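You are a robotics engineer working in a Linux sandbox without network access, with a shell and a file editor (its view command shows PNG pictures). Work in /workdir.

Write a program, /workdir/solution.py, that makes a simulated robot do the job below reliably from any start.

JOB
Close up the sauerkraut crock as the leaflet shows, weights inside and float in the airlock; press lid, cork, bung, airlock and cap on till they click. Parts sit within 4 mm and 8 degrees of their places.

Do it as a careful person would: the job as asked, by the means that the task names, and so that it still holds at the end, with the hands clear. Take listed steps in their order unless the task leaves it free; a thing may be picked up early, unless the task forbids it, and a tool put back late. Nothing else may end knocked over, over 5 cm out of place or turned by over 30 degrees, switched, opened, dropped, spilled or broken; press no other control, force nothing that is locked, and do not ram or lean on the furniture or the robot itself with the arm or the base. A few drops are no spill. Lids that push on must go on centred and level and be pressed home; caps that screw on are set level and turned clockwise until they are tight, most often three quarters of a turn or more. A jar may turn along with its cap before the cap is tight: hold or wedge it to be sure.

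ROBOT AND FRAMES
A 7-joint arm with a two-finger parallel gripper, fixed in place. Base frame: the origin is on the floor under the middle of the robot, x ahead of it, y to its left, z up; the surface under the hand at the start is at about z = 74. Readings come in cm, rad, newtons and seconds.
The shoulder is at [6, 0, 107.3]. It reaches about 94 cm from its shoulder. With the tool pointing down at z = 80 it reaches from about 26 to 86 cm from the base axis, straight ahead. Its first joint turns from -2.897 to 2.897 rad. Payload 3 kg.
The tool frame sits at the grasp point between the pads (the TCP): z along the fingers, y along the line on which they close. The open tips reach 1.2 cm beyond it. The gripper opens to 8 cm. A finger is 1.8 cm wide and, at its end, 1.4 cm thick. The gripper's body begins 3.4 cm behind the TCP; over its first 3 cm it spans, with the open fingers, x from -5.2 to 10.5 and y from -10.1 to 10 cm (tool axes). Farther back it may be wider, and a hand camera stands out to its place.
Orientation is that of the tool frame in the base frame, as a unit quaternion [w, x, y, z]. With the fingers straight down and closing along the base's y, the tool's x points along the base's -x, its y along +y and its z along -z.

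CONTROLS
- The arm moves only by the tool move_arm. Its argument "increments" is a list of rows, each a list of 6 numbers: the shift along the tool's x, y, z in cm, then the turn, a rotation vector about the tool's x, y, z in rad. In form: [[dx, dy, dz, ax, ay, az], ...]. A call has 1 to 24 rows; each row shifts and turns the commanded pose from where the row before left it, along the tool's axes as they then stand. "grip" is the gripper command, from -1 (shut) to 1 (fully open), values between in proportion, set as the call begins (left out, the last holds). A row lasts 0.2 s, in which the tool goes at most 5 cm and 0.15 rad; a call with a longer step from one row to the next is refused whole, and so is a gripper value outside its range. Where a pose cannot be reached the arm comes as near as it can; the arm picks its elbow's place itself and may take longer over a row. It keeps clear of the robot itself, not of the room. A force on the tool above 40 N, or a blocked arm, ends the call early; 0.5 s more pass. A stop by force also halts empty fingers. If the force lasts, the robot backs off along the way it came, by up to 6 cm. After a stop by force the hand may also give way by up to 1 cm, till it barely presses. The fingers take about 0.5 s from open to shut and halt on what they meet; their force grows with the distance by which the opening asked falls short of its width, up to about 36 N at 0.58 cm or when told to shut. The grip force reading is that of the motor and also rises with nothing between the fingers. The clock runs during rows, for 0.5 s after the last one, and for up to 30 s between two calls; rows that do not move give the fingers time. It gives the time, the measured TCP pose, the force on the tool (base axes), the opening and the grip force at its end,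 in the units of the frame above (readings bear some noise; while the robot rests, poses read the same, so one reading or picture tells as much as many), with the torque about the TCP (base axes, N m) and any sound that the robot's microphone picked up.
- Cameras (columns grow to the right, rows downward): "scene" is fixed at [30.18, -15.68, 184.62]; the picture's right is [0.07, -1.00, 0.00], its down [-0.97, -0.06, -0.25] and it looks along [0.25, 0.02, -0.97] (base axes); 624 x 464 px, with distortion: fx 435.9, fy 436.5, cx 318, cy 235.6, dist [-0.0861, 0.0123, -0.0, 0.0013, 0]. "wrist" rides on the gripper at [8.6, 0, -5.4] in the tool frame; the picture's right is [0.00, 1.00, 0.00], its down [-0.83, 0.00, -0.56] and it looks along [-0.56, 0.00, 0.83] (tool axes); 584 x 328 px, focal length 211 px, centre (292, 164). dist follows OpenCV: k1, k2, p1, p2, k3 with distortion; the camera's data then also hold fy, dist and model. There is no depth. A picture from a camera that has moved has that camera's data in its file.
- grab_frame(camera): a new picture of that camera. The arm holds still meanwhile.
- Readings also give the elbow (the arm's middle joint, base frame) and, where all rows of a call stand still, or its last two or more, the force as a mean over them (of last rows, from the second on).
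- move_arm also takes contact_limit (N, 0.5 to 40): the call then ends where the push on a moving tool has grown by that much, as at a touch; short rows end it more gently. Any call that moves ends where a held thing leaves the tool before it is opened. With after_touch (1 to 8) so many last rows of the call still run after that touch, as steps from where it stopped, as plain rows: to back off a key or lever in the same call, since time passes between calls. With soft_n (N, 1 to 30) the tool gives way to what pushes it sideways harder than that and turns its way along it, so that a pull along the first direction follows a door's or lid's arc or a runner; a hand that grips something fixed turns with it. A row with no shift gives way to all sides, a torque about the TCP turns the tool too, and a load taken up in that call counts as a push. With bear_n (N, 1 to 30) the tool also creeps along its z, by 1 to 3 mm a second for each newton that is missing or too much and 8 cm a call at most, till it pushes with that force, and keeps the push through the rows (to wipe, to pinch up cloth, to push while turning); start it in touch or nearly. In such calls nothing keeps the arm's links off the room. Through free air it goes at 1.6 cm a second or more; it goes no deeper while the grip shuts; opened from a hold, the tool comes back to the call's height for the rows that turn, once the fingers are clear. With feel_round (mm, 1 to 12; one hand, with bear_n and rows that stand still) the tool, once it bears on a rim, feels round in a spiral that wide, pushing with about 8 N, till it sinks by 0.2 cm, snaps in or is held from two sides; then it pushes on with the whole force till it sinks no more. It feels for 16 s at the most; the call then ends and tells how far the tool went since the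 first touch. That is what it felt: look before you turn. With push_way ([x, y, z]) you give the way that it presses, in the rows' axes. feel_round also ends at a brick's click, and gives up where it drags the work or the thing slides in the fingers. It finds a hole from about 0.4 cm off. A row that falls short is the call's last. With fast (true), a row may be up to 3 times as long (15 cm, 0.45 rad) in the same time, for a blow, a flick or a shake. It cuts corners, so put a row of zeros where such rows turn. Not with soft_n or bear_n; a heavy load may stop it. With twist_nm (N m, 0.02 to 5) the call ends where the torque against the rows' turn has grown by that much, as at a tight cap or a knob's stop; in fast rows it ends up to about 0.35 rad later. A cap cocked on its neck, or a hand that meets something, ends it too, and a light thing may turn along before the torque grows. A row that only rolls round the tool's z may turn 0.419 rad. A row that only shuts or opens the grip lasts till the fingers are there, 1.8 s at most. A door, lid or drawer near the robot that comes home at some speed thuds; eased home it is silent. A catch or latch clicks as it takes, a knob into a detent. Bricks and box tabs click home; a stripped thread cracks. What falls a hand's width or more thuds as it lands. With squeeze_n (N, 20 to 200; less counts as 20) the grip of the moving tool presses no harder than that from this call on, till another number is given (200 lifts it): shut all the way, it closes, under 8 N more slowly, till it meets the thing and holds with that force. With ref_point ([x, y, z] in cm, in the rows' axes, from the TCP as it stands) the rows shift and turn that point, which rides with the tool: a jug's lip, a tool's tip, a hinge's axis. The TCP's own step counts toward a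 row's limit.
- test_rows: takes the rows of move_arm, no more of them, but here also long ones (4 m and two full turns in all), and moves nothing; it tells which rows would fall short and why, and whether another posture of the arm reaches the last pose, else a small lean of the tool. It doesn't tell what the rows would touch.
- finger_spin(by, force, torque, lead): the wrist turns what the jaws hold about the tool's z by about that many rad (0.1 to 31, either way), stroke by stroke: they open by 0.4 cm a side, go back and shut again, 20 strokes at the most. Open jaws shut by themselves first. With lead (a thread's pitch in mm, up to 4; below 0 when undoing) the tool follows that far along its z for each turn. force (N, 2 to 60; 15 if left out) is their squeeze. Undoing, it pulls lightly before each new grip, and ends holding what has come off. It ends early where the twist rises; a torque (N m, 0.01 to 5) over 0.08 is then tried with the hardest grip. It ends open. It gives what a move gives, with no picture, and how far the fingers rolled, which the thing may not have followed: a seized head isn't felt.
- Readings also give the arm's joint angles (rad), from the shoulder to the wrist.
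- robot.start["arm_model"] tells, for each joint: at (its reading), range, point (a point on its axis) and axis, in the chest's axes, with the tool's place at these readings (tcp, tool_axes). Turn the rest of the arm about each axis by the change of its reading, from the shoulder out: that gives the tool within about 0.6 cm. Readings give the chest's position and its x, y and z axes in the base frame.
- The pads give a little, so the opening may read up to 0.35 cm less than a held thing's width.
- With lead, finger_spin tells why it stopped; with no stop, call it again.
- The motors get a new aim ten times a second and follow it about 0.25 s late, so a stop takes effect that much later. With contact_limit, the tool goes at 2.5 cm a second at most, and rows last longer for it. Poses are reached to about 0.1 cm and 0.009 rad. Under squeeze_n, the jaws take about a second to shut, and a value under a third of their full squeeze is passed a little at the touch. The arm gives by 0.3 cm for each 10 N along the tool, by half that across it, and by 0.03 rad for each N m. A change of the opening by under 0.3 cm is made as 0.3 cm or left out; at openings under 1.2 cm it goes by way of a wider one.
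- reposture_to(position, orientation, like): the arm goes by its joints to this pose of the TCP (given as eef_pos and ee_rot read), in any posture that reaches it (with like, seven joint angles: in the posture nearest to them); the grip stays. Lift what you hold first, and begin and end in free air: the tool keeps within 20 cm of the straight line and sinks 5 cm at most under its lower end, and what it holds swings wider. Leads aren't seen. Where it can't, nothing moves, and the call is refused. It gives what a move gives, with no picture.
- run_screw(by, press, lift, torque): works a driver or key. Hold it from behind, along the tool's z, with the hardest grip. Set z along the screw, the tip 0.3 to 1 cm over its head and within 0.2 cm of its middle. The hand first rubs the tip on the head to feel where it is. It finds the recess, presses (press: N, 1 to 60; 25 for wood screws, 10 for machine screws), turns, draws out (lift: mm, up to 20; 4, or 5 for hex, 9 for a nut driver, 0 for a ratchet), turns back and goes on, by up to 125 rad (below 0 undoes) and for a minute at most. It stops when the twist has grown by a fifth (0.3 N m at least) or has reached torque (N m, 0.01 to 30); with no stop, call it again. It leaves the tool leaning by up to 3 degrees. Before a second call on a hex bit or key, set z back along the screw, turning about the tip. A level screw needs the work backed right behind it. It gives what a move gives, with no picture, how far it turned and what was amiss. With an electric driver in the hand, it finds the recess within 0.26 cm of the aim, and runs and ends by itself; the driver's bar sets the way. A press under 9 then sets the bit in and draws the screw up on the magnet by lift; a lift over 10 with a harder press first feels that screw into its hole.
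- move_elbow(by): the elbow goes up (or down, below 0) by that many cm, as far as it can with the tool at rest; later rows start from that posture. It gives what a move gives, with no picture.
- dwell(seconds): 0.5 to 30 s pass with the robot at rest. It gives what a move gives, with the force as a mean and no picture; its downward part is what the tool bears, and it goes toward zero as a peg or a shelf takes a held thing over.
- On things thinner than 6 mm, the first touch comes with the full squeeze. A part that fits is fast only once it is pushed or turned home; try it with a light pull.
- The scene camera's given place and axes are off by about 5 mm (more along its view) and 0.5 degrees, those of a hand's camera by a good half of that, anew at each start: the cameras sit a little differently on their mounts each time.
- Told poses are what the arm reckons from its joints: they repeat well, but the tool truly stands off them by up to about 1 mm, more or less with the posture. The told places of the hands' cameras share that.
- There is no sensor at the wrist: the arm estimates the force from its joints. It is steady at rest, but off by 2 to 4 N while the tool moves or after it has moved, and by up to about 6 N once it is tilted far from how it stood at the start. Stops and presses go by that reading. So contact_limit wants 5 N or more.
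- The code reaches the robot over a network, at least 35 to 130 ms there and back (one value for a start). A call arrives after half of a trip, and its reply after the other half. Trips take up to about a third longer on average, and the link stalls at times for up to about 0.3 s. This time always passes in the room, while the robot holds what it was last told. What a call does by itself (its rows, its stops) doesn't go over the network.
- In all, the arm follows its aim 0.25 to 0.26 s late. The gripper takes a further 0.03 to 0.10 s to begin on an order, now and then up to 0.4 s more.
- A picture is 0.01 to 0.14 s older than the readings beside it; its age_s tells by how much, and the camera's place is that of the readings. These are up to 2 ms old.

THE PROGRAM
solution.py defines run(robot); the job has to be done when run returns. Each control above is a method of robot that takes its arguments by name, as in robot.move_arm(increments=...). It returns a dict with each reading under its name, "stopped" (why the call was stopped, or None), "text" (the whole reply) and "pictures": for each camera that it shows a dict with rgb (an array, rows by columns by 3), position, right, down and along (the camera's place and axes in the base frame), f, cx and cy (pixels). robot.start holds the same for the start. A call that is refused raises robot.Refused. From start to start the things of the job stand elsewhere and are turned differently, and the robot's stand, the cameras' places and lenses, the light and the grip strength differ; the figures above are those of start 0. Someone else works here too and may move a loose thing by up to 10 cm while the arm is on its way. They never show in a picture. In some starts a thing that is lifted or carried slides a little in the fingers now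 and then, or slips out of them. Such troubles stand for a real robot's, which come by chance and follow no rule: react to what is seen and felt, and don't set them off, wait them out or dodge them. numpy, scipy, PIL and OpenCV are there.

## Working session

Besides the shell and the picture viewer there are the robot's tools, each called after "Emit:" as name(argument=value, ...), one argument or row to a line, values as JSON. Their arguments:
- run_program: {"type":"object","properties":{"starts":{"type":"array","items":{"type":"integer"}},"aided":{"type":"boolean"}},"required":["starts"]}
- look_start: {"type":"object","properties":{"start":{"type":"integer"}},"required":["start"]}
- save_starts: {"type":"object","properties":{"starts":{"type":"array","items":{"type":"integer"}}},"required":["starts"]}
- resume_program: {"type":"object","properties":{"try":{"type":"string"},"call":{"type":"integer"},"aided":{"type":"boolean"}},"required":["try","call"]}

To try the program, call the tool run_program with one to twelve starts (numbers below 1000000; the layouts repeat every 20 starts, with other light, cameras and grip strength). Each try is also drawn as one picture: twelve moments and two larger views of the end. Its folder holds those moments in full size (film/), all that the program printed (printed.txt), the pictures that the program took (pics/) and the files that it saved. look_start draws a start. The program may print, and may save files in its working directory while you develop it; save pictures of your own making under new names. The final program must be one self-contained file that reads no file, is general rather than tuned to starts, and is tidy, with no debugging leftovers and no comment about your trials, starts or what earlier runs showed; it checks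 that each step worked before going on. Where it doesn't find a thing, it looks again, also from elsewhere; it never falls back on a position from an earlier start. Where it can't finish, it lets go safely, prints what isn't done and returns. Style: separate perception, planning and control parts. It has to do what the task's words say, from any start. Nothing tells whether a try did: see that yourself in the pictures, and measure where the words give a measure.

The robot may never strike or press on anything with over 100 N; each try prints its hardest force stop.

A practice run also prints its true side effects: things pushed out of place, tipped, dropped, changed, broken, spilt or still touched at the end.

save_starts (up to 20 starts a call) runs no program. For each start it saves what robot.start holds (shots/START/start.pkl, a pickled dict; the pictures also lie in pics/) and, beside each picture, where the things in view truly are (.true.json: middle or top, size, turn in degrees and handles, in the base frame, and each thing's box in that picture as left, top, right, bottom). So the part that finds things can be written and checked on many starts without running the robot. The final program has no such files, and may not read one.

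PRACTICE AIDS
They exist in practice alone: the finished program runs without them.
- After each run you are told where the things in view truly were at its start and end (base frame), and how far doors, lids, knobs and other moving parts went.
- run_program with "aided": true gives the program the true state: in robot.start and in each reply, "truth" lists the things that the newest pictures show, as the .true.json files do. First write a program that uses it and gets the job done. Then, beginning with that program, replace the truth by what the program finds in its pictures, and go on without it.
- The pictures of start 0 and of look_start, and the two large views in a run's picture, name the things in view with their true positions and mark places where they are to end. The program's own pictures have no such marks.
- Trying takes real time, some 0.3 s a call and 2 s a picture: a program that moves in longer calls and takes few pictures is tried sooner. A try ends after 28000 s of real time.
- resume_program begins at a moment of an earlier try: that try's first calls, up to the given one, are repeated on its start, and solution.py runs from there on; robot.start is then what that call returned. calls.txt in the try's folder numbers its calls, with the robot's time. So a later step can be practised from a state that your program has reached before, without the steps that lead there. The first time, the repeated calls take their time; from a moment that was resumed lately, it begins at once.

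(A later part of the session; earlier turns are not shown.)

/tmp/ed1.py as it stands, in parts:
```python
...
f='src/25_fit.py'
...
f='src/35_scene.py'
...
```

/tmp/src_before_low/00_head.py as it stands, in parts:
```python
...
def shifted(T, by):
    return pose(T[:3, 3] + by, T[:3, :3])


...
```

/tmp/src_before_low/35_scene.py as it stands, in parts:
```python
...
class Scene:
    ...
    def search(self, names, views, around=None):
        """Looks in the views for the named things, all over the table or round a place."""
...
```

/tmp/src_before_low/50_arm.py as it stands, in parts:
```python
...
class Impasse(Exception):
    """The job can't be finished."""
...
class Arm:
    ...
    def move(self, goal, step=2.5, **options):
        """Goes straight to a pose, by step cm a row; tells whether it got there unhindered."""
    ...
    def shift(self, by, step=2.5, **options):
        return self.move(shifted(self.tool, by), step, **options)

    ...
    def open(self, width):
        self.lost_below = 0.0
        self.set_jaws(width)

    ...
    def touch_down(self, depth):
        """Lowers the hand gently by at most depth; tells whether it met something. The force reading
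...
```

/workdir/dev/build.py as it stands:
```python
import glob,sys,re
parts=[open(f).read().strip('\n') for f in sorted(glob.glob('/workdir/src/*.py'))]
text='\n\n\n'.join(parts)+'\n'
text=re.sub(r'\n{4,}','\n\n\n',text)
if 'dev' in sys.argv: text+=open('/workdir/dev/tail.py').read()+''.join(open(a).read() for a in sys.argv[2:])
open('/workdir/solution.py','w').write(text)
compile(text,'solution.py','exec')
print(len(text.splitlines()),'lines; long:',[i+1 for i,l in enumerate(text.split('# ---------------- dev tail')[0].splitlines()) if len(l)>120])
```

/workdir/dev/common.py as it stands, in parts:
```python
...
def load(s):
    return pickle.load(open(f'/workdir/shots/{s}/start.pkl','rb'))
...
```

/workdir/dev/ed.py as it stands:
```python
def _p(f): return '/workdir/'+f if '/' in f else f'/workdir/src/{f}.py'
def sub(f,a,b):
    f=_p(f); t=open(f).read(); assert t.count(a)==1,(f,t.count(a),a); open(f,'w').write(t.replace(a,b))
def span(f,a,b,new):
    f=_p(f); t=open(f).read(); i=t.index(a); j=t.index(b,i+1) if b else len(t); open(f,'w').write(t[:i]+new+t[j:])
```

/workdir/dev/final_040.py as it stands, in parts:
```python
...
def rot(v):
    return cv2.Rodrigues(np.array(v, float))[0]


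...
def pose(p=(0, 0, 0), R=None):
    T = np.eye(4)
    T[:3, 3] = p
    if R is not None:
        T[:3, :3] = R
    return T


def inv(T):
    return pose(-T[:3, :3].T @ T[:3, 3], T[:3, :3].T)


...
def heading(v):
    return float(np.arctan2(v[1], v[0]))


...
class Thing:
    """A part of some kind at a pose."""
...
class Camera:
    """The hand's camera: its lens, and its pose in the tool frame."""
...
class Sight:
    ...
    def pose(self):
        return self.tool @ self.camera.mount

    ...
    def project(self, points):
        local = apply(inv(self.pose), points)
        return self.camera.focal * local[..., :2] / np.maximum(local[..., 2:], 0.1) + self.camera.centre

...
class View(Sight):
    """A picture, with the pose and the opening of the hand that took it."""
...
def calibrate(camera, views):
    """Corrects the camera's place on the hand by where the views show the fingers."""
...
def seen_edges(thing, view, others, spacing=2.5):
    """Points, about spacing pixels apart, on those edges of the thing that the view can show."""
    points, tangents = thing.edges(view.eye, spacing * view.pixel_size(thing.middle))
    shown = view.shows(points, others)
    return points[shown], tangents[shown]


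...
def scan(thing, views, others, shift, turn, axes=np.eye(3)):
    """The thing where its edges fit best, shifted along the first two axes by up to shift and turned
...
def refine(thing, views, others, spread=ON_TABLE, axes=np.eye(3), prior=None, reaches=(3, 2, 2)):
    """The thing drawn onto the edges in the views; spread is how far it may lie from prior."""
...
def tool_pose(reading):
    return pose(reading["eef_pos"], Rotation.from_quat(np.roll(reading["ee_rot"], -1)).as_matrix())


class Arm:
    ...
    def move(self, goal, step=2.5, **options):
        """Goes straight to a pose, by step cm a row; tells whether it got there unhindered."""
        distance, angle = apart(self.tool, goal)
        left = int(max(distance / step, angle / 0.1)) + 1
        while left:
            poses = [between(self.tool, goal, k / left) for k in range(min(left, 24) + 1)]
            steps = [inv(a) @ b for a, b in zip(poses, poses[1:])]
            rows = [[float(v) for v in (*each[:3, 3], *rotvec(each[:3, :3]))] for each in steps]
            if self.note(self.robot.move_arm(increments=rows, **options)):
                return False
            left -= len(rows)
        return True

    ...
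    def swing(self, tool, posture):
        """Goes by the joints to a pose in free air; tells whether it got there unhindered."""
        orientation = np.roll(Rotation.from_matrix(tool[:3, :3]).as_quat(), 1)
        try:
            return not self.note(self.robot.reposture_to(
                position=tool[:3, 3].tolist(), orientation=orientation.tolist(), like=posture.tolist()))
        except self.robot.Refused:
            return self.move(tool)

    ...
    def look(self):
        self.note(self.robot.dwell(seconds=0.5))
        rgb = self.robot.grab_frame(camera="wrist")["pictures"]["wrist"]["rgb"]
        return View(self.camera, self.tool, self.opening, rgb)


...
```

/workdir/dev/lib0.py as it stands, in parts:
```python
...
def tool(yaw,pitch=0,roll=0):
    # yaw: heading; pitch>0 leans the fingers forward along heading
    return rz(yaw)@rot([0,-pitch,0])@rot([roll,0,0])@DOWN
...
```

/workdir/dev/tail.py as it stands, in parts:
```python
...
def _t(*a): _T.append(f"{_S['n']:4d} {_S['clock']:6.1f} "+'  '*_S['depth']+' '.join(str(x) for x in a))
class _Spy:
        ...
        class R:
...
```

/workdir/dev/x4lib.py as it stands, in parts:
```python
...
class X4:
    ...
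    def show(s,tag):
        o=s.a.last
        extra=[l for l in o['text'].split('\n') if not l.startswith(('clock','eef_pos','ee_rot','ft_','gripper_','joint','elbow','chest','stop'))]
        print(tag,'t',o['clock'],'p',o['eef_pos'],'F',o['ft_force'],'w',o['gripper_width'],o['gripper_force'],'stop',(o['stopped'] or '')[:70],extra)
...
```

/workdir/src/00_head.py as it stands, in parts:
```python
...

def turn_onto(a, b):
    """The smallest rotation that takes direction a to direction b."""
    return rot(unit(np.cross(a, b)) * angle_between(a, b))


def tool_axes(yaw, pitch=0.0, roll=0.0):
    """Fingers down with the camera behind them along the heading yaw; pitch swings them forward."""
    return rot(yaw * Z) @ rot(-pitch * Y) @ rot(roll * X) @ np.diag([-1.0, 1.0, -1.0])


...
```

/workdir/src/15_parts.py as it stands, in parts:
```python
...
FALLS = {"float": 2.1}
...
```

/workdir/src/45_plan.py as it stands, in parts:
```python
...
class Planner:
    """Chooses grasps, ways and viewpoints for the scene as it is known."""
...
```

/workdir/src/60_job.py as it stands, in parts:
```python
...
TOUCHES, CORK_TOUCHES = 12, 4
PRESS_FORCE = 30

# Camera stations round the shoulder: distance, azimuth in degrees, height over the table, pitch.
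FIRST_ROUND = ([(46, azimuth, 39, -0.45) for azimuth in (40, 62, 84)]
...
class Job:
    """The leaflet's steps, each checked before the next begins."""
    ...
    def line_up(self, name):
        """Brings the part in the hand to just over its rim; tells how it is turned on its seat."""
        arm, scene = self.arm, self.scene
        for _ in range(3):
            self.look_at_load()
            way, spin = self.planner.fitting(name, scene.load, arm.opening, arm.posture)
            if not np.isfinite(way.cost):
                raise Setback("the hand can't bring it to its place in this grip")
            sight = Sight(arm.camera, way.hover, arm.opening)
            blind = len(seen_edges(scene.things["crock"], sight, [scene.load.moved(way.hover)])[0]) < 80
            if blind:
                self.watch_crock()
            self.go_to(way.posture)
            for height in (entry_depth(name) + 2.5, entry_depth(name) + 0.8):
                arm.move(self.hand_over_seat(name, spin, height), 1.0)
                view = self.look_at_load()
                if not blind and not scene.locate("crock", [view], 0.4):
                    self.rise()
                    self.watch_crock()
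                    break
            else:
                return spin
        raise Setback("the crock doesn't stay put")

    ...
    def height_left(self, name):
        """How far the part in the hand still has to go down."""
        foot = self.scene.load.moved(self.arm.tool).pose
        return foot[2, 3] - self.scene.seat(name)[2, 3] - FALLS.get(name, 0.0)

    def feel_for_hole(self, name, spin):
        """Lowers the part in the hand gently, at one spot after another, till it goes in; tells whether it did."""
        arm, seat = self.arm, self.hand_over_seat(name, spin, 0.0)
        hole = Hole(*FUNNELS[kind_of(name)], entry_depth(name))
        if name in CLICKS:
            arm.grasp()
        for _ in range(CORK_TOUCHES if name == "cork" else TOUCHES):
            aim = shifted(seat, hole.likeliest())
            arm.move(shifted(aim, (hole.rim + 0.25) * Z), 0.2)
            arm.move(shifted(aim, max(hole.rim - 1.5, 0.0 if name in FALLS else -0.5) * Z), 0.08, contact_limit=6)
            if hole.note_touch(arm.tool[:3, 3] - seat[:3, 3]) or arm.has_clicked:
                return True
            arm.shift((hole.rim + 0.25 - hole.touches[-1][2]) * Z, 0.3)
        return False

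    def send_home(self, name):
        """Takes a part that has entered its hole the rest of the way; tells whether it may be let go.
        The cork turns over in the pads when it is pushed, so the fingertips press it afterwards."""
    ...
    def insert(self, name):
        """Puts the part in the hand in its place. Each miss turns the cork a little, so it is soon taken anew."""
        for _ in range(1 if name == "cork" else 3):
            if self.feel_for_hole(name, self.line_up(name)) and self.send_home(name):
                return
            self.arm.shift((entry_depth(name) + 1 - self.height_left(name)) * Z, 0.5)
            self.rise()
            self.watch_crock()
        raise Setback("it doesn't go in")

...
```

View /workdir/view/t.png

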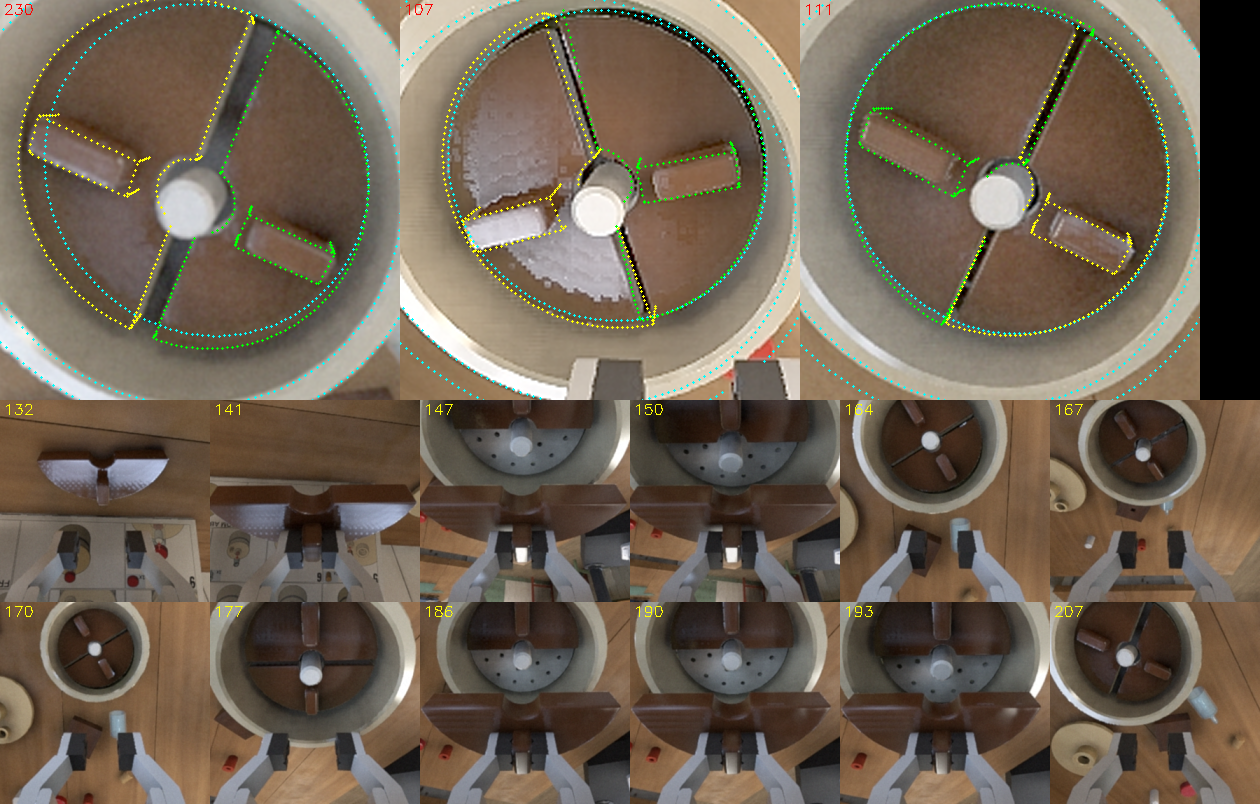

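```bash
cd /workdir/dev; cat > wst.py <<'EOF'
"""True and believed errors of the weights in logged runs (mm, in the weight's axes: along the seam, outward, up)."""
import sys,glob,pickle,re,os,numpy as np
rows=[]
for p in sys.argv[1:]:
  for path in sorted(glob.glob(f'/workdir/runs/{p}*/trace.txt')):
    L=open(path).read().split('\n'); num=lambda s:np.array([float(x) for x in s.split()])
    held=None; ck=None
    for l in L:
        m=re.search(r'locate crock.*True at \[(.*?)\] err \[(.*?)\]',l)
        if m: ck=num(m[2]); C=num(m[1])-ck
        m=re.search(r'follow_load.*held \[(.*?)\] at \[(.*?)\] err \[(.*?)\]',l)
        if m: held=num(m[3]); ckl=ck
        m=re.search(r'locate_on_seat (\w+) weight.*? (\w+) at \[(.*?)\] err \[(.*?)\] tilt (.*?)/.*yaw (.*?)/(.*?) off \[(.*?)\] sup \[(.*?)\]',l)
        if m:
            a=np.radians(float(m[7])); R=np.array([[np.cos(a),np.sin(a),0],[-np.sin(a),np.cos(a),0],[0,0,1]])
            true=R@(num(m[3])-num(m[4])-C)-[0,3.12,2.5]
            rows.append((path[14:-10],m[1][0],10*true,10*R@num(m[4]),10*R@held,10*R@ck,m[9]))
np.set_printoptions(precision=1,suppress=True)
for k,n in enumerate(('true offset','error on seat','error of load','error of crock')):
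    A=np.array([r[2+k] for r in rows]); print(n.ljust(15),'mean',A.mean(0),'sd',A.std(0),'max',np.abs(A).max(0))
A=np.array([np.hypot(*r[2][:2]) for r in rows]); print(len(rows),'placements; over 2/2.5/3 mm:',(A>2).sum(),(A>2.5).sum(),(A>3).sum())
for r in sorted(rows,key=lambda r:-np.hypot(*r[2][:2]))[:12]: print(*r)
EOF
python wst.py 031 032 033 034 035 041
```

```text
true offset     mean [-0.1 -0.1  0. ] sd [0.6 1.  0. ] max [1.7 3.3 0. ]
error on seat   mean [-0.   0.1  0.3] sd [0.7 0.8 1. ] max [2.1 3.4 4.8]
error of load   mean [-0.1  0.   0. ] sd [0.4 0.7 0.7] max [1.  1.9 2.4]
error of crock  mean [ 0.  -0.1 -1.3] sd [0.5 0.6 0.5] max [1.3 1.9 2.5]
128 placements; over 2/2.5/3 mm: 14 3 1
034_start77 s [-0.3  3.3  0. ] [-0.9 -0.2  0.3] [-1.  -0.2 -0.1] [-0.2  0.5 -1.6] 0.63
034_start79 f [ 0.  -2.9  0. ] [0.1 1.1 3.2] [-0.2  0.9  0.7] [ 0.4 -1.1 -0.7] 0.6
034_start77 f [ 0.4 -2.5  0. ] [-0.   1.2  0. ] [ 0.8  0.2 -0.6] [ 0.5 -0.4 -1.6] 0.55
035_start92 f [0.2 2.4 0. ] [0.5 0.5 0.5] [-0.1  0.  -0.4] [-0.   0.4 -0.1] 0.51
035_start86 f [-0.7 -2.2  0. ] [ 0.8  0.1 -0.3] [ 0.7 -0.4 -1. ] [ 0.6 -0.9 -2.3] 0.55
035_start91 s [-0.7 -2.2  0. ] [0.6 1.1 2. ] [-0.3 -0.3  0.2] [-0.3 -0.6 -1. ] 0.58
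041_start226 s [-0.2 -2.2  0. ] [-0.6  0.1  2.1] [-0.4 -0.6  2.2] [-1.3 -1.3 -1.4] 0.58
035_start94 f [ 0.  -2.2  0. ] [ 0.3  0.4 -0.7] [ 0.2  0.9 -1. ] [ 0.2  0.1 -1.3] 0.65
041_start230 s [ 0.5 -2.1  0. ] [-0.2  0.7  0.1] [ 0.3  0.9 -0.3] [ 0.1 -0.7 -0.8] 0.59
031_start42 s [-0.4  2.   0. ] [ 0.8 -0.6 -1.3] [0.4 1.6 0. ] [ 0.   0.4 -1.3] 0.66
041_start226 f [-1.4 -1.5  0. ] [0.  3.4 0.8] [ 0.7  1.4 -0.1] [ 0.6  1.7 -1.3] 0.62
032_start52 s [1.  1.8 0. ] [-0.7 -0.7  0.2] [-0.2  0.4 -0.7] [-0.4  0.6 -1.7] 0.67
```

```bash
cd /workdir; show(){ awk "/> line_up $2/{p=1} p{print} /locate_on_seat $2/{if(p)exit}" runs/$1/trace.txt | grep -v "repo\|pic " | cut -c6-200 | sed 's/  */ /g'; echo; }; show 034_start77 "second weight"; show 035_start92 "first weight"; show 034_start77 "first weight" | tail -16
```

```text
 175.0 > line_up second weight
 176.1 < follow_load (0s) True held [ 3.6 -0.01 2.55] at [ 73.98 -37.94 82.63] err [-0.02 -0.04 -0.07] tilt 0.8/0 yaw -91/-91.0 sup 0.43
 185.3 . move 2 p [57.09 -2.91 91.57] F [ 0. -0. -3.] w 1.16 
 186.5 < follow_load (0s) True held [3.55 0.02 2.76] at [57.03 -3.01 89.86] err [ 0.03 -0.01 0.26] tilt 3.3/2 yaw 120/120.0 sup 0.43
 186.5 < locate crock (0s) True at [59.67 -1.44 79.85] err [-0.13 -0.14 -0.15] tilt 0.0/0 yaw -60/107.0 sup [0.65] n [428]
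 188.2 . move 2 p [56.95 -2.96 89.93] F [-0. -0. -4.] w 1.16 
 189.3 < follow_load (0s) True held [ 3.59 -0.01 2.92] at [56.97 -2.98 88.09] err [ 0.07 -0.08 -0.01] tilt 1.0/1 yaw 120/120.0 sup 0.49
 189.3 < locate crock (0s) True at [59.64 -1.46 79.88] err [-0.16 -0.16 -0.12] tilt 0.0/0 yaw -60/107.0 sup [0.62] n [467]
 189.3 < line_up second weight (2s) 0.0 left 5.77
 189.3 > feel_for_hole second weight
 191.1 . move 2 p [56.99 -2.85 89.55] F [-1. -1. -3.] w 1.16 
 196.1 . move 22 {'contact_limit': 6} p [56.95 -2.92 87.82] F [-1. -2. -2.] w 1.16 
 196.1 < note_touch (0s) [0.02 0.03 3.59] rim 5.10 True
 196.1 > send_home second weight
 201.6 . move 24 {'contact_limit': 7} p [56.88 -3.03 84.38] F [-1. 0. 0.] w 1.16 
 202.8 . move 4 {'contact_limit': 7} p [56.86 -3. 84.38] F [-2. 0. -1.] w 1.16 STOP in row 3: the force on the tool changed by a 
 204.3 . move 5 {'contact_limit': 7} p [56.86 -3. 84.38] F [-1. 0. -1.] w 1.16 STOP in row 4: the force on the tool changed by a 
 204.3 < insert second weight (2s) None left 0.14
 204.3 > let_go second weight
 205.3 . move 1 {'grip': -0.48} p [56.86 -3. 84.37] F [-1. -0. -2.] w 2.07 
 207.1 . move 6 p [56.82 -3.01 88.39] F [-1. 0. -1.] w 2.07 
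 208.1 . move 2 p [56.76 -3.04 90.84] F [-2. 0. -1.] w 2.07 
 208.1 > secure second weight
 208.1 > inspect second weight
 213.1 < locate crock (0s) True at [59.76 -1.34 79.84] err [-0.04 -0.04 -0.16] tilt 0.0/0 yaw -61/107.0 sup [0.74] n [581]
 213.1 < locate_on_seat second weight (0s) True at [56.86 -3.07 82.53] err [ 0.06 -0.07 0.03] tilt 0.6/0 yaw 119/119.0 off [-0.19 -0.21 0.16] sup [0.63] n [224]

 141.6 > line_up first weight
 142.7 < follow_load (0s) True held [-3.13 -0.01 2.95] at [72.43 -2.12 91.13] err [ 0.03 -0.02 0.03] tilt 0.9/0 yaw -95/-95.0 sup 0.52
 145.5 . move 1 p [60.93 5.54 91.53] F [-1. 1. -2.] w 1.19 
 146.5 < follow_load (0s) True held [-3.16 0.01 2.89] at [60.94 5.52 90.17] err [ 0.04 0.02 -0.03] tilt 0.5/1 yaw -120/-121.0 sup 0.59
 146.5 < locate crock (0s) True at [58.29 7.12 80.01] err [ 0.09 -0.08 0.01] tilt 0.0/0 yaw 0/87.0 sup [0.59] n [347]
 147.9 . move 2 p [60.92 5.53 89.82] F [-2. -0. 0.] w 1.19 
 148.9 < follow_load (0s) True held [-3.16 0.01 2.91] at [60.91 5.61 88.36] err [ 0.01 0.01 -0.04] tilt 0.3/1 yaw -120/-120.0 sup 0.47
 148.9 < locate crock (0s) True at [58.24 7.14 80.01] err [ 0.04 -0.06 0.01] tilt 0.0/0 yaw 0/87.0 sup [0.61] n [401]
 148.9 < line_up first weight (1s) -2.094395102393195 left 5.85
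 148.9 > feel_for_hole first weight
 150.4 . move 3 p [60.94 5.55 89.24] F [-1. 0. -1.] w 1.19 
 155.4 . move 22 {'contact_limit': 6} p [61. 5.55 87.48] F [-1. 0. -0.] w 1.19 
 155.4 < note_touch (0s) [ 0.08 -0.05 3.59] rim 5.10 True
 155.4 > send_home first weight
 160.8 . move 24 {'contact_limit': 7} p [61.08 5.5 83.99] F [-2. 0. 1.] w 1.19 
 162.0 . move 4 {'contact_limit': 7} p [61.09 5.49 83.96] F [-3. 2. 3.] w 1.19 STOP in row 3: the force on the tool changed by a 
 163.3 . move 5 {'contact_limit': 7} p [61.11 5.47 83.95] F [-2. 0. 2.] w 1.19 STOP in row 4: the force on the tool changed by a 
 163.3 < insert first weight (1s) None left 0.06
 163.3 > let_go first weight
 164.3 . move 1 {'grip': -0.48} p [61.11 5.48 83.96] F [-2. 0. 3.] w 2.09 
 166.1 . move 6 p [61.04 5.51 87.89] F [-1. 0. 1.] w 2.09 
 167.1 . move 2 p [61.01 5.52 90.86] F [-1. 2. 0.] w 2.09 
 167.1 > secure first weight
 167.1 > inspect first weight
 171.2 < locate crock (0s) True at [58.24 7.18 79.99] err [ 0.04 -0.02 -0.01] tilt 0.0/0 yaw 0/87.0 sup [0.77] n [339]
 171.2 < locate_on_seat first weight (0s) True at [61.12 5.43 82.55] err [ 0.02 -0.07 0.05] tilt 0.8/0 yaw -121/-120.0 off [ 0.19 -0.16 0.08] sup [0.51] n [238]

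 137.7 . move 22 {'contact_limit': 6} p [62.45 0.17 87.69] F [-1. -1. -2.] w 1.16 
 137.7 < note_touch (0s) [-0.03 -0.01 3.58] rim 5.10 True
 137.7 > send_home first weight
 143.1 . move 24 {'contact_limit': 7} p [62.4 0.11 84.24] F [-1. -0. 3.] w 1.16 
 144.4 . move 4 {'contact_limit': 7} p [62.39 0.11 84.22] F [-2. -0. 2.] w 1.16 STOP in row 3: the force on the tool changed by a 
 145.8 . move 5 {'contact_limit': 7} p [62.35 0.12 84.25] F [-1. 0. -1.] w 1.16 STOP in row 4: the force on the tool changed by a 
 145.8 < insert first weight (2s) None left 0.12
 145.8 > let_go first weight
 147.2 . move 1 {'grip': -0.48} p [62.36 0.11 84.25] F [-1. -0. 1.] w 2.07 
 149.0 . move 6 p [62.33 0.14 88.24] F [-2. -0. -2.] w 2.07 
 150.0 . move 2 p [62.35 0.09 90.74] F [-2. -0. -1.] w 2.07 
 150.0 > secure first weight
 150.0 > inspect first weight
 153.1 < locate crock (0s) True at [59.79 -1.36 79.84] err [-0.01 -0.06 -0.16] tilt 0.0/0 yaw 0/107.0 sup [0.79] n [462]
 153.1 < locate_on_seat first weight (0s) True at [62.4 0.16 82.5 ] err [0.1 0.06 0. ] tilt 0.9/0 yaw -60/-60.0 off [-0.1 -0.02 0.14] sup [0.55] n [236]
```

```bash
cd /workdir/dev; cat > m230.py <<'EOF'
import sys,glob,json,os,pickle,importlib.util
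import numpy as np, cv2
np.set_printoptions(precision=2,suppress=True)
sp=importlib.util.spec_from_file_location('S','/workdir/dev/final_040.py'); S=importlib.util.module_from_spec(sp); sp.loader.exec_module(S)
path='/workdir/runs/040_start230'; C=np.array([58.9,30.4,74]); st=pickle.load(open('/workdir/shots/10/start.pkl','rb'))
def pic(f):
    c=json.load(open(f)); c['rgb']=cv2.imread(f[:-5]+'.png')[...,::-1]; return c
def campose(c): return S.pose(c['position'],S.Rotation.from_matrix(np.array([c[a] for a in('right','down','along')]).T).as_matrix())
F=sorted(glob.glob(path+'/pics/*_wrist.json')); c0=pic(F[0]); cam=S.Camera(c0,S.tool_pose(st)); told=cam.mount=S.Camera(st['pictures']['wrist'],S.tool_pose(st)).mount
mk=lambda c,w:S.View(cam,campose(c)@S.inv(told),w,c['rgb'])
S.calibrate(cam,[mk(c0,8.0)]+[mk(pic(f),1.5) for f in F[1:10]]); print('eye change',cam.mount[:3,3]-told[:3,3])
ck=S.Thing('crock',S.pose(C)); pl=S.Thing('plate',S.pose(C+6.4*S.Z)); T=[]
a=np.radians(75); R=S.rot(a*S.Z)
for n,w,held in ((147,1.17,1),(150,1.17,1),(164,2.1,0),(167,2.1,0),(170,2.1,0),(177,3.2,0),(190,1.17,1),(193,1.17,1),(207,2.1,0)):
    v=mk(pic(f'{path}/pics/{n}_wrist.json'),w); o=f'{n} tcp {R.T@(v.tool[:3,3]-C)}'
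    if held:
        z=v.tool[2,3]-74-2.95
        th=S.Thing('weight',S.pose(C+z*S.Z,R)); th=S.refine(S.scan(th,[v],[],.6,.05),[v],[],np.array([.3,.3,.3,.01,.01,.03]),reaches=(4,3,2,2)); others=[th]
        o+=f' load {R.T@(th.pose[:3,3]-C)}'; show=[th]
    else:
        others=[]; show=[]
        for k in(1,0):
            th=S.Thing('weight',S.pose(C+6.9*S.Z,S.rot((a+k*np.pi)*S.Z))); th=S.refine(S.scan(th,[v],[ck,pl],.5,.06),[v],[ck,pl],np.array([.3,.3,.02,0,0,.1])); show.append(th)
            o+=f' w{2-k} {(R.T@(th.pose[:3,3]-C))[:2]} yaw {np.degrees(S.heading(th.pose[:3,0])):.0f}'
    c=S.refine(ck,[v],others,np.array([1,1,.05,0,0,0])); print(o,'crock',R.T@(c.pose[:3,3]-C))
    im=cv2.resize((255*(cv2.imread(f'{path}/pics/{n}_wrist.png')/255)**.6).astype(np.uint8),None,fx=2,fy=2,interpolation=cv2.INTER_CUBIC)
    if n in(150,193):
      for t in show+[c]:
        for p in v.project(S.seen_edges(t,v,others if t is c else [])[0]): cv2.circle(im,tuple(int(round(x)) for x in p*2+.5),1,(0,255,0),-1)
      T.append(im[:,274:894])
cv2.imwrite('/workdir/view/t.png',np.hstack(T))
EOF
python m230.py; sed -n 165,200p ../runs/040_start230/calls.txt | tr '\n' ';' | sed 's/ s / /g;s/move_arm/m/g;s/reposture_to/R/g;s/grab_frame/PIC/g;s/dwell/d/g'
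```

```text
eye change [-0.16  0.3   0.08]
147 tcp [-0.06  3.23 17.63] load [-0.08  0.05 14.58] crock [-0.05  0.2   0.01]
150 tcp [-0.07  2.87 15.96] load [-0.34 -0.33 12.95] crock [0.06 0.13 0.11]
164 tcp [ 2.9   7.62 17.98] w1 [-0.08 -0.11] yaw -105 w2 [-0.   -0.34] yaw 75 crock [-0.04  0.23 -0.07]
167 tcp [-0.65  1.47 22.97] w1 [-0.12 -0.17] yaw -104 w2 [-0.04 -0.17] yaw 75 crock [-0.03  0.22 -0.03]
170 tcp [ 2.93  7.58 23.83] w1 [-0.08  0.02] yaw -105 w2 [-0.01 -0.36] yaw 75 crock [-0.04  0.24 -0.07]
177 tcp [-0.05  2.68 15.79] w1 [-0.11 -0.19] yaw -105 w2 [-0.03 -0.19] yaw 75 crock [0.03 0.02 0.02]
190 tcp [-0.04  3.17 17.39] load [-0.08  0.3  14.43] crock [0.08 0.05 0.06]
193 tcp [-0.08  3.15 15.66] load [-0.07  0.25 12.74] crock [0.07 0.08 0.07]
207 tcp [ 2.81  4.53 18.94] w1 [-0.01 -0.15] yaw -105 w2 [-0.03  0.28] yaw 75 crock [ 0.06  0.21 -0.02]
165 244.7 PIC;166 246.3 m;167 251.6 m;168 257.0 m;169 258.3 m;170 259.8 m;171 260.8 m;172 262.6 m;173 263.6 m;174 265.5 R;175 267.2 R;176 268.4 d;177 268.5 PIC;178 277.2 R;179 278.7 R;180 279.8 d;181 279.9 PIC;182 282.2 m;183 283.5 R;184 285.3 m;185 286.4 d;186 286.5 PIC;187 289.5 m;188 291.1 m;189 292.9 m;190 294.3 m;191 296.1 m;192 299.1 m;193 300.2 d;194 300.3 PIC;195 303.5 R;196 305.4 R;197 307.3 R;198 309.2 R;199 310.3 d;200 310.4 PIC;
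```

View /workdir/view/t.png

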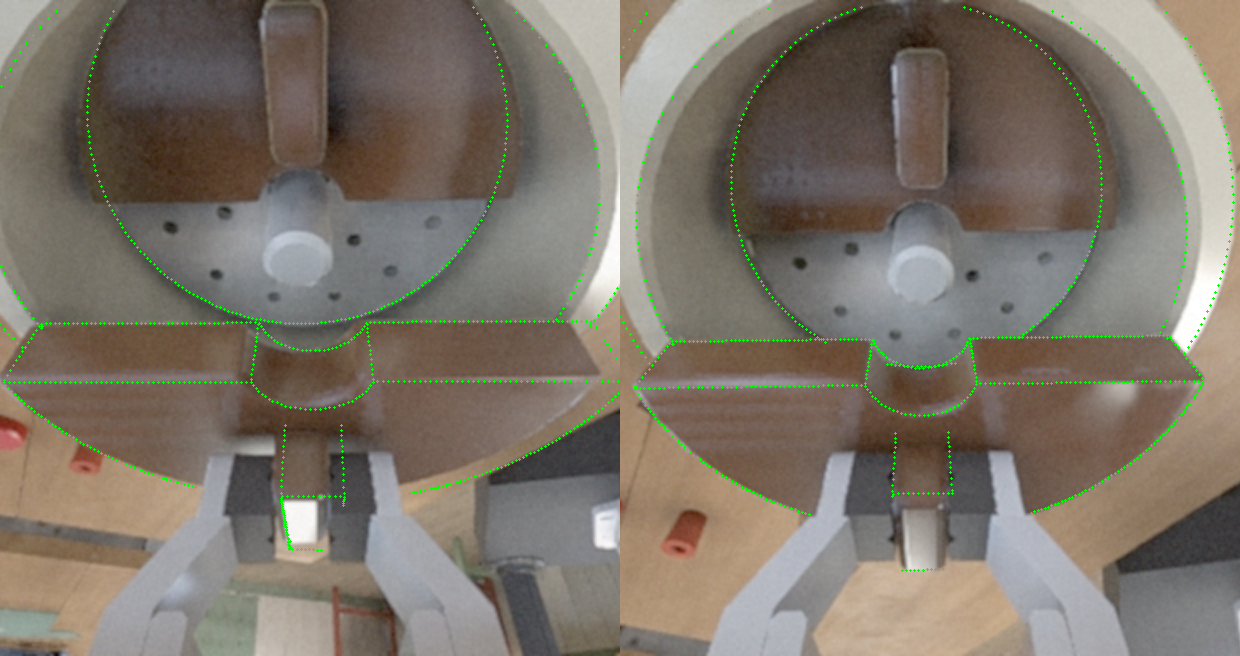

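```bash
cd /workdir/dev; cat > wst.py <<'EOF'
"""True and believed errors of the weights in logged runs (mm, in the weight's axes: along the seam, outward)."""
import sys,glob,re,numpy as np
rows=[]; num=lambda s:np.array([float(x) for x in s.split()])
for p in sys.argv[1:]:
  for path in sorted(glob.glob(f'/workdir/runs/{p}*/trace.txt')):
    held=ck=before=None; first=np.zeros(2)
    for l in open(path).read().split('\n'):
        m=re.search(r'locate crock.*True at \[(.*?)\] err \[(.*?)\]',l)
        if m: ck=num(m[2]); C=num(m[1])-ck
        if '> line_up' in l: before=ck if ck is not None else np.zeros(3)
        if '> feel_for_hole' in l: ckl=ck
        m=re.search(r'follow_load.*held \[(.*?)\] at \[(.*?)\] err \[(.*?)\]',l)
        if m: held=num(m[3])
        m=re.search(r'locate_on_seat (\w+) weight.*? (\w+) at \[(.*?)\] err \[(.*?)\] tilt (.*?)/.*yaw (.*?)/(.*?) off \[(.*?)\] sup \[(.*?)\]',l)
        if m:
            a=np.radians(float(m[7])); R=10*np.array([[np.cos(a),np.sin(a),0],[-np.sin(a),np.cos(a),0]])
            true=R@(num(m[3])-num(m[4])-C)-[0,31.2]
            rows.append((path[14:-10],m[1][0],true,R@(num(m[4])-ck),R@held,R@ckl,R@before,true-R@ckl+R@held,-first))
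            if m[1]=='first': first=true
np.set_printoptions(precision=2,suppress=True)
for w in 'fs':
    Q=[r for r in rows if r[1]==w]; print(w,len(Q))
    for k,n in enumerate(('true offset','error of check','error of load','crock at entry','crock before','rest (drift)')):
        A=np.array([r[2+k] for r in Q]); print('  ',n.ljust(15),'mean',A.mean(0),'sd',A.std(0),'max',np.abs(A).max(0))
print('crock error at second entry against first offset: slope',np.polyfit([r[8][1] for r in Q],[r[5][1] for r in Q],1)[0].round(2))
A=np.array([np.hypot(*r[2]) for r in rows]); print(len(rows),'placements; over 2/2.5/3 mm:',(A>2).sum(),(A>2.5).sum(),(A>3).sum())
EOF
python wst.py 031 032 033 034 035 041
```

```text
f 64
   true offset     mean [-0.23 -0.25] sd [0.5  0.87] max [1.48 2.92]
   error of check  mean [0.11 0.53] sd [0.59 0.56] max [1.66 2.24]
   error of load   mean [-0.07 -0.09] sd [0.45 0.67] max [0.99 1.49]
   crock at entry  mean [-0.04 -0.15] sd [0.42 0.58] max [1.2 1.7]
   crock before    mean [-0.06 -0.12] sd [0.45 0.61] max [1.56 1.84]
   rest (drift)    mean [-0.27 -0.19] sd [0.53 0.71] max [1.7  1.84]
s 64
   true offset     mean [ 0.07 -0.04] sd [0.66 1.11] max [1.68 3.28]
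   error of check  mean [-0.16 -0.1 ] sd [0.58 0.7 ] max [1.36 1.7 ]
   error of load   mean [-0.04  0.09] sd [0.42 0.77] max [1.04 1.91]
   crock at entry  mean [0.07 0.1 ] sd [0.42 0.63] max [1.23 2.18]
   crock before    mean [0.07 0.25] sd [0.46 0.6 ] max [1.34 1.91]
   rest (drift)    mean [-0.04 -0.06] sd [0.61 1.02] max [1.34 3.27]
crock error at second entry against first offset: slope 0.23
128 placements; over 2/2.5/3 mm: 14 3 1
```

```bash
cd /workdir; cat > /tmp/e.py <<'EOF'
import sys; sys.path.insert(0,'/workdir/dev')
from ed import *
span('00_head','def turn_onto','def tool_axes','')
sub('60_job','"the crock doesn\'t stay put"','"the crock can\'t be made out from over its place"')
sub('60_job','''at one spot after another, till it goes in; tells whether it did."""''','''at one spot after another, till it goes in. Gives the hand's
        pose for the part on its seat under that spot, or None."""''')
sub('60_job','''or arm.has_clicked:
                return True
            arm.shift((hole.rim + 0.25 - hole.touches[-1][2]) * Z, 0.3)
        return False

    def send_home(self, name):''','''or arm.has_clicked:
                return aim
            arm.shift((hole.rim + 0.25 - hole.touches[-1][2]) * Z, 0.3)
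        return None

    def send_home(self, name, aim):''')
sub('60_job','''            return True
        self.arm.touch_down(self.height_left(name) + (0.0 if name in FALLS else 0.6))
''','''            return True
        for height in () if name in FALLS else LAST_STOPS:
            if not self.arm.move(shifted(aim, height * Z), 0.15, contact_limit=7):
                break
        self.arm.touch_down(self.height_left(name) + (0.0 if name in FALLS else 0.6))
''')
sub('60_job','''            if self.feel_for_hole(name, self.line_up(name)) and self.send_home(name):
''','''            aim = self.feel_for_hole(name, self.line_up(name))
            if aim is not None and self.send_home(name, aim):
''')
sub('60_job','''PRESS_FORCE = 30
''','''PRESS_FORCE = 30
LAST_STOPS = (1.0, 0.7, 0.45)  # heights over a seat at which the hand takes out its sideways drift
''')
EOF
python /tmp/e.py
cat > dev/three.py <<'EOF'

_fit=Job.fit
def _f(s,name):
    if name=='lid': raise Impasse('test ends')
    return _fit(s,name)
Job.fit=_f
Planner.gets_harder=lambda *a:False
_sh=Job.send_home
def _s(s,name,aim):
    _t('AIM',aim[:3,3]); r=_sh(s,name,aim); _t('MISS',s.arm.tool[:3,3]-aim[:3,3]); return r
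Job.send_home=_s
EOF
python dev/build.py dev dev/three.py
```

```text
2229 lines; long: []
```

Emit:
run_program(
  starts=[77,79,92,86,230,91],
  aided=true,
)

```text
start 77: the program ran to its end; ended at 247 s after 163 calls; force stops 0; side effects: none; picture: runs/042_start77/film.png
truly, at the start (base frame, cm): sauerkraut crock middle [59.8, -1.3, 80.0], turned 107.0 degrees; cabbage plate middle [62.3, -40.4, 76.1], turned 136.0 degrees; crock weight middle [76.6, -38.8, 75.6], turned -90.0 degrees; crock weight middle [71.4, -22.7, 75.6], turned -89.0 degrees; airlock float middle [83.1, -0.2, 75.5], turned -128.0 degrees; crock lid middle [51.8, 36.9, 75.8], turned 23.0 degrees; cork middle [44.7, 11.4, 74.9], turned 101.0 degrees; rubber bung middle [65.6, 25.9, 75.5], turned -94.0 degrees; airlock middle [78.5, -9.9, 75.8], turned 42.0 degrees; airlock cap middle [84.9, 8.7, 74.6], turned 57.0 degrees
truly, at the end (base frame, cm): sauerkraut crock middle [59.8, -1.3, 80.0], turned 107.0 degrees; cabbage plate middle [59.9, -1.3, 82.5], turned 167.0 degrees; crock weight middle [57.0, -2.8, 82.5], turned 118.0 degrees; crock weight middle [62.5, 0.2, 82.5], turned -61.0 degrees; airlock float middle [83.1, -0.2, 75.5], turned -128.0 degrees; crock lid middle [51.8, 36.9, 75.8], turned 23.0 degrees; cork middle [44.7, 11.4, 74.9], turned 101.0 degrees; rubber bung middle [65.6, 25.9, 75.5], turned -94.0 degrees; airlock middle [78.5, -9.9, 75.8], turned 42.0 degrees; airlock cap middle [84.9, 8.7, 74.6], turned 57.0 degrees; airlock stand middle [72.0, 26.0, 75.3], turned -90.0 degrees
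The first weight: it slipped out of the fingers.
Stopped: test ends. Not fitted: lid, cork, bung, airlock, float, cap.
calls 163 pics 28 clock 247.2

start 79: the program ran to its end; ended at 260 s after 167 calls; force stops 0; side effects: none; picture: runs/042_start79/film.png
truly, at the start (base frame, cm): sauerkraut crock middle [67.5, -12.9, 80.0], turned 7.0 degrees; cabbage plate middle [50.8, -35.0, 76.1], turned 75.0 degrees; crock weight middle [69.2, -48.1, 75.6], turned -152.0 degrees; crock weight middle [51.7, -18.3, 75.6], turned -104.0 degrees; airlock float middle [46.1, 5.6, 75.5], turned 18.0 degrees; crock lid middle [84.0, 17.4, 75.8], turned -88.0 degrees; cork middle [55.1, -4.9, 74.9], turned -74.0 degrees; rubber bung middle [36.7, 19.0, 75.5], turned -2.0 degrees; airlock middle [64.7, -0.8, 75.8], turned -94.0 degrees; airlock cap middle [80.7, 34.6, 74.6], turned 172.0 degrees
truly, at the end (base frame, cm): sauerkraut crock middle [67.5, -12.9, 80.0], turned 7.0 degrees; cabbage plate middle [67.6, -13.0, 82.5], turned 105.0 degrees; crock weight middle [65.4, -10.8, 82.5], turned 45.0 degrees; crock weight middle [69.6, -15.2, 82.5], turned -135.0 degrees; airlock float middle [46.1, 5.6, 75.5], turned 18.0 degrees; crock lid middle [84.0, 17.4, 75.8], turned -88.0 degrees; cork middle [55.1, -4.9, 74.9], turned -74.0 degrees; rubber bung middle [36.7, 19.0, 75.5], turned -2.0 degrees; airlock middle [64.7, -0.8, 75.8], turned -94.0 degrees; airlock cap middle [80.7, 34.6, 74.6], turned 172.0 degrees; leaflet middle [93.2, -16.6, 87.3], turned -91.0 degrees
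Stopped: test ends. Not fitted: lid, cork, bung, airlock, float, cap.
calls 167 pics 31 clock 260.0

start 92: the program ran to its end; ended at 230 s after 149 calls; force stops 0; side effects: none; picture: runs/042_start92/film.png
truly, at the start (base frame, cm): sauerkraut crock middle [58.2, 7.2, 80.0], turned 87.0 degrees; cabbage plate middle [55.8, -12.6, 76.1], turned -134.0 degrees; crock weight middle [70.0, -27.8, 75.6], turned -1.0 degrees; crock weight middle [72.3, -2.1, 75.6], turned -95.0 degrees; airlock float middle [84.2, 11.1, 75.5], turned -142.0 degrees; crock lid middle [47.5, 31.1, 75.8], turned -100.0 degrees; cork middle [53.5, 47.1, 74.9], turned 3.0 degrees; rubber bung middle [58.6, 45.6, 75.5], turned -108.0 degrees; airlock middle [64.6, 20.3, 75.8], turned 77.0 degrees; airlock cap middle [91.1, 23.2, 74.6], turned 39.0 degrees
truly, at the end (base frame, cm): sauerkraut crock middle [58.2, 7.2, 80.0], turned 87.0 degrees; cabbage plate middle [58.2, 7.2, 82.5], turned -119.0 degrees; crock weight middle [56.6, 9.9, 82.5], turned 30.0 degrees; crock weight middle [59.8, 4.4, 82.5], turned -150.0 degrees; airlock float middle [84.2, 11.1, 75.5], turned -142.0 degrees; crock lid middle [47.5, 31.1, 75.8], turned -100.0 degrees; cork middle [53.5, 47.1, 74.9], turned 3.0 degrees; rubber bung middle [58.6, 45.6, 75.5], turned -108.0 degrees; airlock middle [64.6, 20.3, 75.8], turned 77.0 degrees; airlock cap middle [91.1, 23.2, 74.6], turned 39.0 degrees; airlock stand middle [72.0, 41.0, 75.3], turned -90.0 degrees
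Stopped: test ends. Not fitted: lid, cork, bung, airlock, float, cap.
calls 149 pics 28 clock 230.4

start 86: the program ran to its end; ended at 226 s after 156 calls; force stops 0; side effects: none; picture: runs/042_start86/film.png
truly, at the start (base frame, cm): sauerkraut crock middle [55.4, 39.1, 80.0], turned -40.0 degrees; cabbage plate middle [62.5, 13.1, 76.1], turned -29.0 degrees; crock weight middle [90.0, 11.3, 75.6], turned -128.0 degrees; crock weight middle [83.3, 28.7, 75.6], turned -97.0 degrees; airlock float middle [47.7, 53.4, 75.5], turned -53.0 degrees; crock lid middle [11.1, 55.8, 75.8], turned -88.0 degrees; cork middle [46.7, 59.3, 74.9], turned 74.0 degrees; rubber bung middle [30.6, 47.5, 75.5], turned -21.0 degrees; airlock middle [38.8, 56.4, 75.8], turned 74.0 degrees; airlock cap middle [31.7, 65.7, 74.6], turned 34.0 degrees
truly, at the end (base frame, cm): sauerkraut crock middle [55.4, 39.1, 80.0], turned -40.0 degrees; cabbage plate middle [55.3, 39.1, 82.5], turned 0.0 degrees; crock weight middle [55.4, 36.0, 82.5], turned 180.0 degrees; crock weight middle [55.4, 42.4, 82.5], turned 1.0 degrees; airlock float middle [47.7, 53.4, 75.5], turned -53.0 degrees; crock lid middle [11.1, 55.8, 75.8], turned -88.0 degrees; cork middle [46.7, 59.3, 74.9], turned 74.0 degrees; rubber bung middle [30.6, 47.5, 75.5], turned -21.0 degrees; airlock middle [38.8, 56.4, 75.8], turned 74.0 degrees; leaflet middle [89.5, 52.0, 87.3], turned -39.0 degrees
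Stopped: test ends. Not fitted: lid, cork, bung, airlock, float, cap.
calls 156 pics 28 clock 225.9

start 230: the program ran to its end; ended at 220 s after 145 calls; force stops 0; side effects: none; picture: runs/042_start230/film.png
truly, at the start (base frame, cm): sauerkraut crock middle [58.9, 30.4, 80.0], turned 96.0 degrees; cabbage plate middle [71.1, 11.6, 76.1], turned -45.0 degrees; crock weight middle [83.3, 4.9, 75.6], turned -130.0 degrees; crock weight middle [82.3, 25.7, 75.6], turned -37.0 degrees; airlock float middle [49.3, 66.8, 75.5], turned 149.0 degrees; crock lid middle [66.3, 54.2, 75.8], turned 150.0 degrees; cork middle [34.8, 46.1, 74.9], turned 93.0 degrees; rubber bung middle [36.9, 56.7, 75.5], turned 23.0 degrees; airlock middle [44.6, 38.9, 75.8], turned -132.0 degrees; airlock cap middle [41.0, 63.2, 74.6], turned -47.0 degrees; airlock stand middle [49.2, 45.8, 75.3], turned -70.0 degrees
truly, at the end (base frame, cm): sauerkraut crock middle [58.9, 30.4, 80.0], turned 96.0 degrees; cabbage plate middle [59.0, 30.5, 82.5], turned -30.0 degrees; crock weight middle [61.9, 29.5, 82.5], turned -105.0 degrees; crock weight middle [56.0, 31.2, 82.5], turned 74.0 degrees; airlock float middle [49.3, 66.8, 75.5], turned 149.0 degrees; crock lid middle [66.3, 54.2, 75.8], turned 150.0 degrees; cork middle [34.8, 46.1, 74.9], turned 93.0 degrees; rubber bung middle [36.9, 56.7, 75.5], turned 23.0 degrees; airlock middle [44.6, 38.9, 75.8], turned -132.0 degrees; airlock cap middle [41.0, 63.2, 74.6], turned -47.0 degrees; airlock stand middle [49.2, 45.8, 75.3], turned -70.0 degrees
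Stopped: test ends. Not fitted: lid, cork, bung, airlock, float, cap.
calls 145 pics 27 clock 220.4

start 91: the program ran to its end; ended at 218 s after 148 calls; force stops 0; side effects: none; picture: runs/042_start91/film.png
truly, at the start (base frame, cm): sauerkraut crock middle [67.5, -2.7, 80.0], turned 4.0 degrees; cabbage plate middle [46.8, -24.8, 76.1], turned -46.0 degrees; crock weight middle [71.6, -45.0, 75.6], turned 143.0 degrees; crock weight middle [73.3, -22.4, 75.6], turned 43.0 degrees; airlock float middle [60.6, 8.9, 75.5], turned -63.0 degrees; crock lid middle [74.8, 18.9, 75.8], turned -24.0 degrees; cork middle [46.8, 8.9, 74.9], turned 62.0 degrees; rubber bung middle [67.1, 50.6, 75.5], turned 57.0 degrees; airlock middle [89.3, 26.1, 75.8], turned 0.0 degrees; airlock cap middle [52.6, 27.4, 74.6], turned -75.0 degrees; airlock stand middle [72.0, 36.0, 75.3], turned -90.0 degrees
truly, at the end (base frame, cm): sauerkraut crock middle [67.5, -2.7, 80.0], turned 4.0 degrees; cabbage plate middle [67.6, -2.6, 82.5], turned -15.0 degrees; crock weight middle [67.5, -5.9, 82.5], turned 180.0 degrees; crock weight middle [67.6, 0.4, 82.5], turned 0.0 degrees; airlock float middle [60.6, 8.9, 75.5], turned -63.0 degrees; crock lid middle [74.8, 18.9, 75.8], turned -24.0 degrees; cork middle [46.8, 8.9, 74.9], turned 62.0 degrees; rubber bung middle [67.1, 50.6, 75.5], turned 57.0 degrees; airlock middle [89.3, 26.1, 75.8], turned 0.0 degrees; airlock cap middle [52.6, 27.4, 74.6], turned -75.0 degrees; leaflet middle [93.8, -16.0, 87.3], turned -87.0 degrees
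Stopped: test ends. Not fitted: lid, cork, bung, airlock, float, cap.
calls 148 pics 28 clock 217.6
```

```bash
cd /workdir; python dev/wst.py 042; grep -h MISS runs/042*/trace.txt | sed 's/.*MISS//' | tr '\n' ' '; echo; awk '/AIM/{p=1} p{print} /MISS/{p=0}' runs/042_start77/trace.txt | cut -c6-110 | sed 's/  */ /g'
```

```text
f 6
   true offset     mean [ 0.26 -0.15] sd [0.52 0.7 ] max [1.  1.5]
   error of check  mean [0.17 0.82] sd [0.87 0.57] max [1.7  1.98]
   error of load   mean [0.08 0.45] sd [0.22 0.84] max [0.4 1.7]
   crock at entry  mean [0.15 0.03] sd [0.49 0.42] max [1.   0.71]
   crock before    mean [ 0.23 -0.09] sd [0.48 0.38] max [0.9 0.6]
   rest (drift)    mean [0.2  0.27] sd [0.43 0.82] max [0.92 1.6 ]
s 6
   true offset     mean [0.46 0.33] sd [0.61 0.94] max [1.41 1.79]
   error of check  mean [-0.43 -0.09] sd [0.39 0.67] max [1.2  0.95]
   error of load   mean [-0.48  0.26] sd [0.46 0.66] max [1.02 1.1 ]
   crock at entry  mean [-0.22  0.45] sd [0.56 0.54] max [1.09 1.04]
   crock before    mean [-0.2   0.16] sd [0.47 0.54] max [0.99 0.9 ]
   rest (drift)    mean [0.19 0.15] sd [0.79 0.27] max [1.13 0.49]
crock error at second entry against first offset: slope -0.34
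12 placements; over 2/2.5/3 mm: 0 0 0
 [ 0.05  0.07 -0.  ]  [ 0.   -0.05  0.08]  [ 0.05 -0.01  0.09]  [ 0.02  0.01 -0.04]  [-0.01 -0.07  0.06]  [0.02 0.05 0.09]  [ 0.13 -0.1   0.01]  [ 0.03 -0.06  1.3 ]  [ 0.05 -0.02  0.67]  [-0.01 -0.04  0.01]  [-0.05  0.02  0.04]  [ 0.04 -0.1   0.21]  [-0.03  0.06  0.17]  [ 0.04  0.05 -0.01]  [-0.04 -0.09  0.18]  [ 0.06 -0.03  0.03]  [-0.01  0.01  0.02]  [ 0.08 -0.01  0.04]  [-0.02 -0.02  0.07] 
 83.9 AIM [59.88 -1.29 85.18]
 83.9 > send_home plate
 88.8 . move 21 {'contact_limit': 7} p [59.82 -1.37 86.14] F [ 0. -2. -1.] w 1.67 
 89.8 . move 2 {'contact_limit': 7} p [59.88 -1.3 85.87] F [ 0. -1. -1.] w 1.67 
 90.8 . move 2 {'contact_limit': 7} p [59.88 -1.3 85.61] F [ 0. -1. -1.] w 1.67 
 93.0 . move 7 {'contact_limit': 7} p [59.93 -1.3 85.14] F [ 1. -1. -0.] w 1.67 STOP in row 7: th
 94.4 . move 4 {'contact_limit': 7} p [59.9 -1.28 85.14] F [ 0. -1. 0.] w 1.67 STOP in row 4: th
 94.4 MISS [ 0.02 0.01 -0.04]
 167.8 AIM [62.47 0.17 83.76]
 167.8 > send_home first weight
 172.1 . move 18 {'contact_limit': 7} p [62.5 0.15 84.83] F [-0. -0. -2.] w 1.19 
 173.3 . move 3 {'contact_limit': 7} p [62.45 0.2 84.4 ] F [ 0. 0. -3.] w 1.19 
 174.3 . move 2 {'contact_limit': 7} p [62.46 0.14 84.29] F [ 0. 0. -3.] w 1.19 
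 176.2 . move 8 {'contact_limit': 7} p [62.53 0.13 83.82] F [-1. -1. -1.] w 1.19 STOP in row 6: th
 177.6 . move 5 {'contact_limit': 7} p [62.46 0.1 83.82] F [-1. -1. -0.] w 1.19 STOP in row 4: th
 177.6 MISS [-0.01 -0.07 0.06]
 227.2 AIM [57.03 -2.82 83.95]
 227.2 > send_home second weight
 231.3 . move 17 {'contact_limit': 7} p [57.04 -2.81 84.88] F [-1. -0. -4.] w 1.19 
 232.3 . move 2 {'contact_limit': 7} p [57.04 -2.79 84.67] F [-2. -0. -3.] w 1.19 
 233.3 . move 2 {'contact_limit': 7} p [57.03 -2.77 84.36] F [-1. -0. -3.] w 1.19 
 235.2 . move 7 {'contact_limit': 7} p [57.07 -2.76 84.03] F [-0. 0. -1.] w 1.19 STOP in row 6: th
 236.7 . move 5 {'contact_limit': 7} p [57.05 -2.77 84.04] F [-1. 0. -3.] w 1.19 STOP in row 4: th
 236.7 MISS [0.02 0.05 0.09]
```

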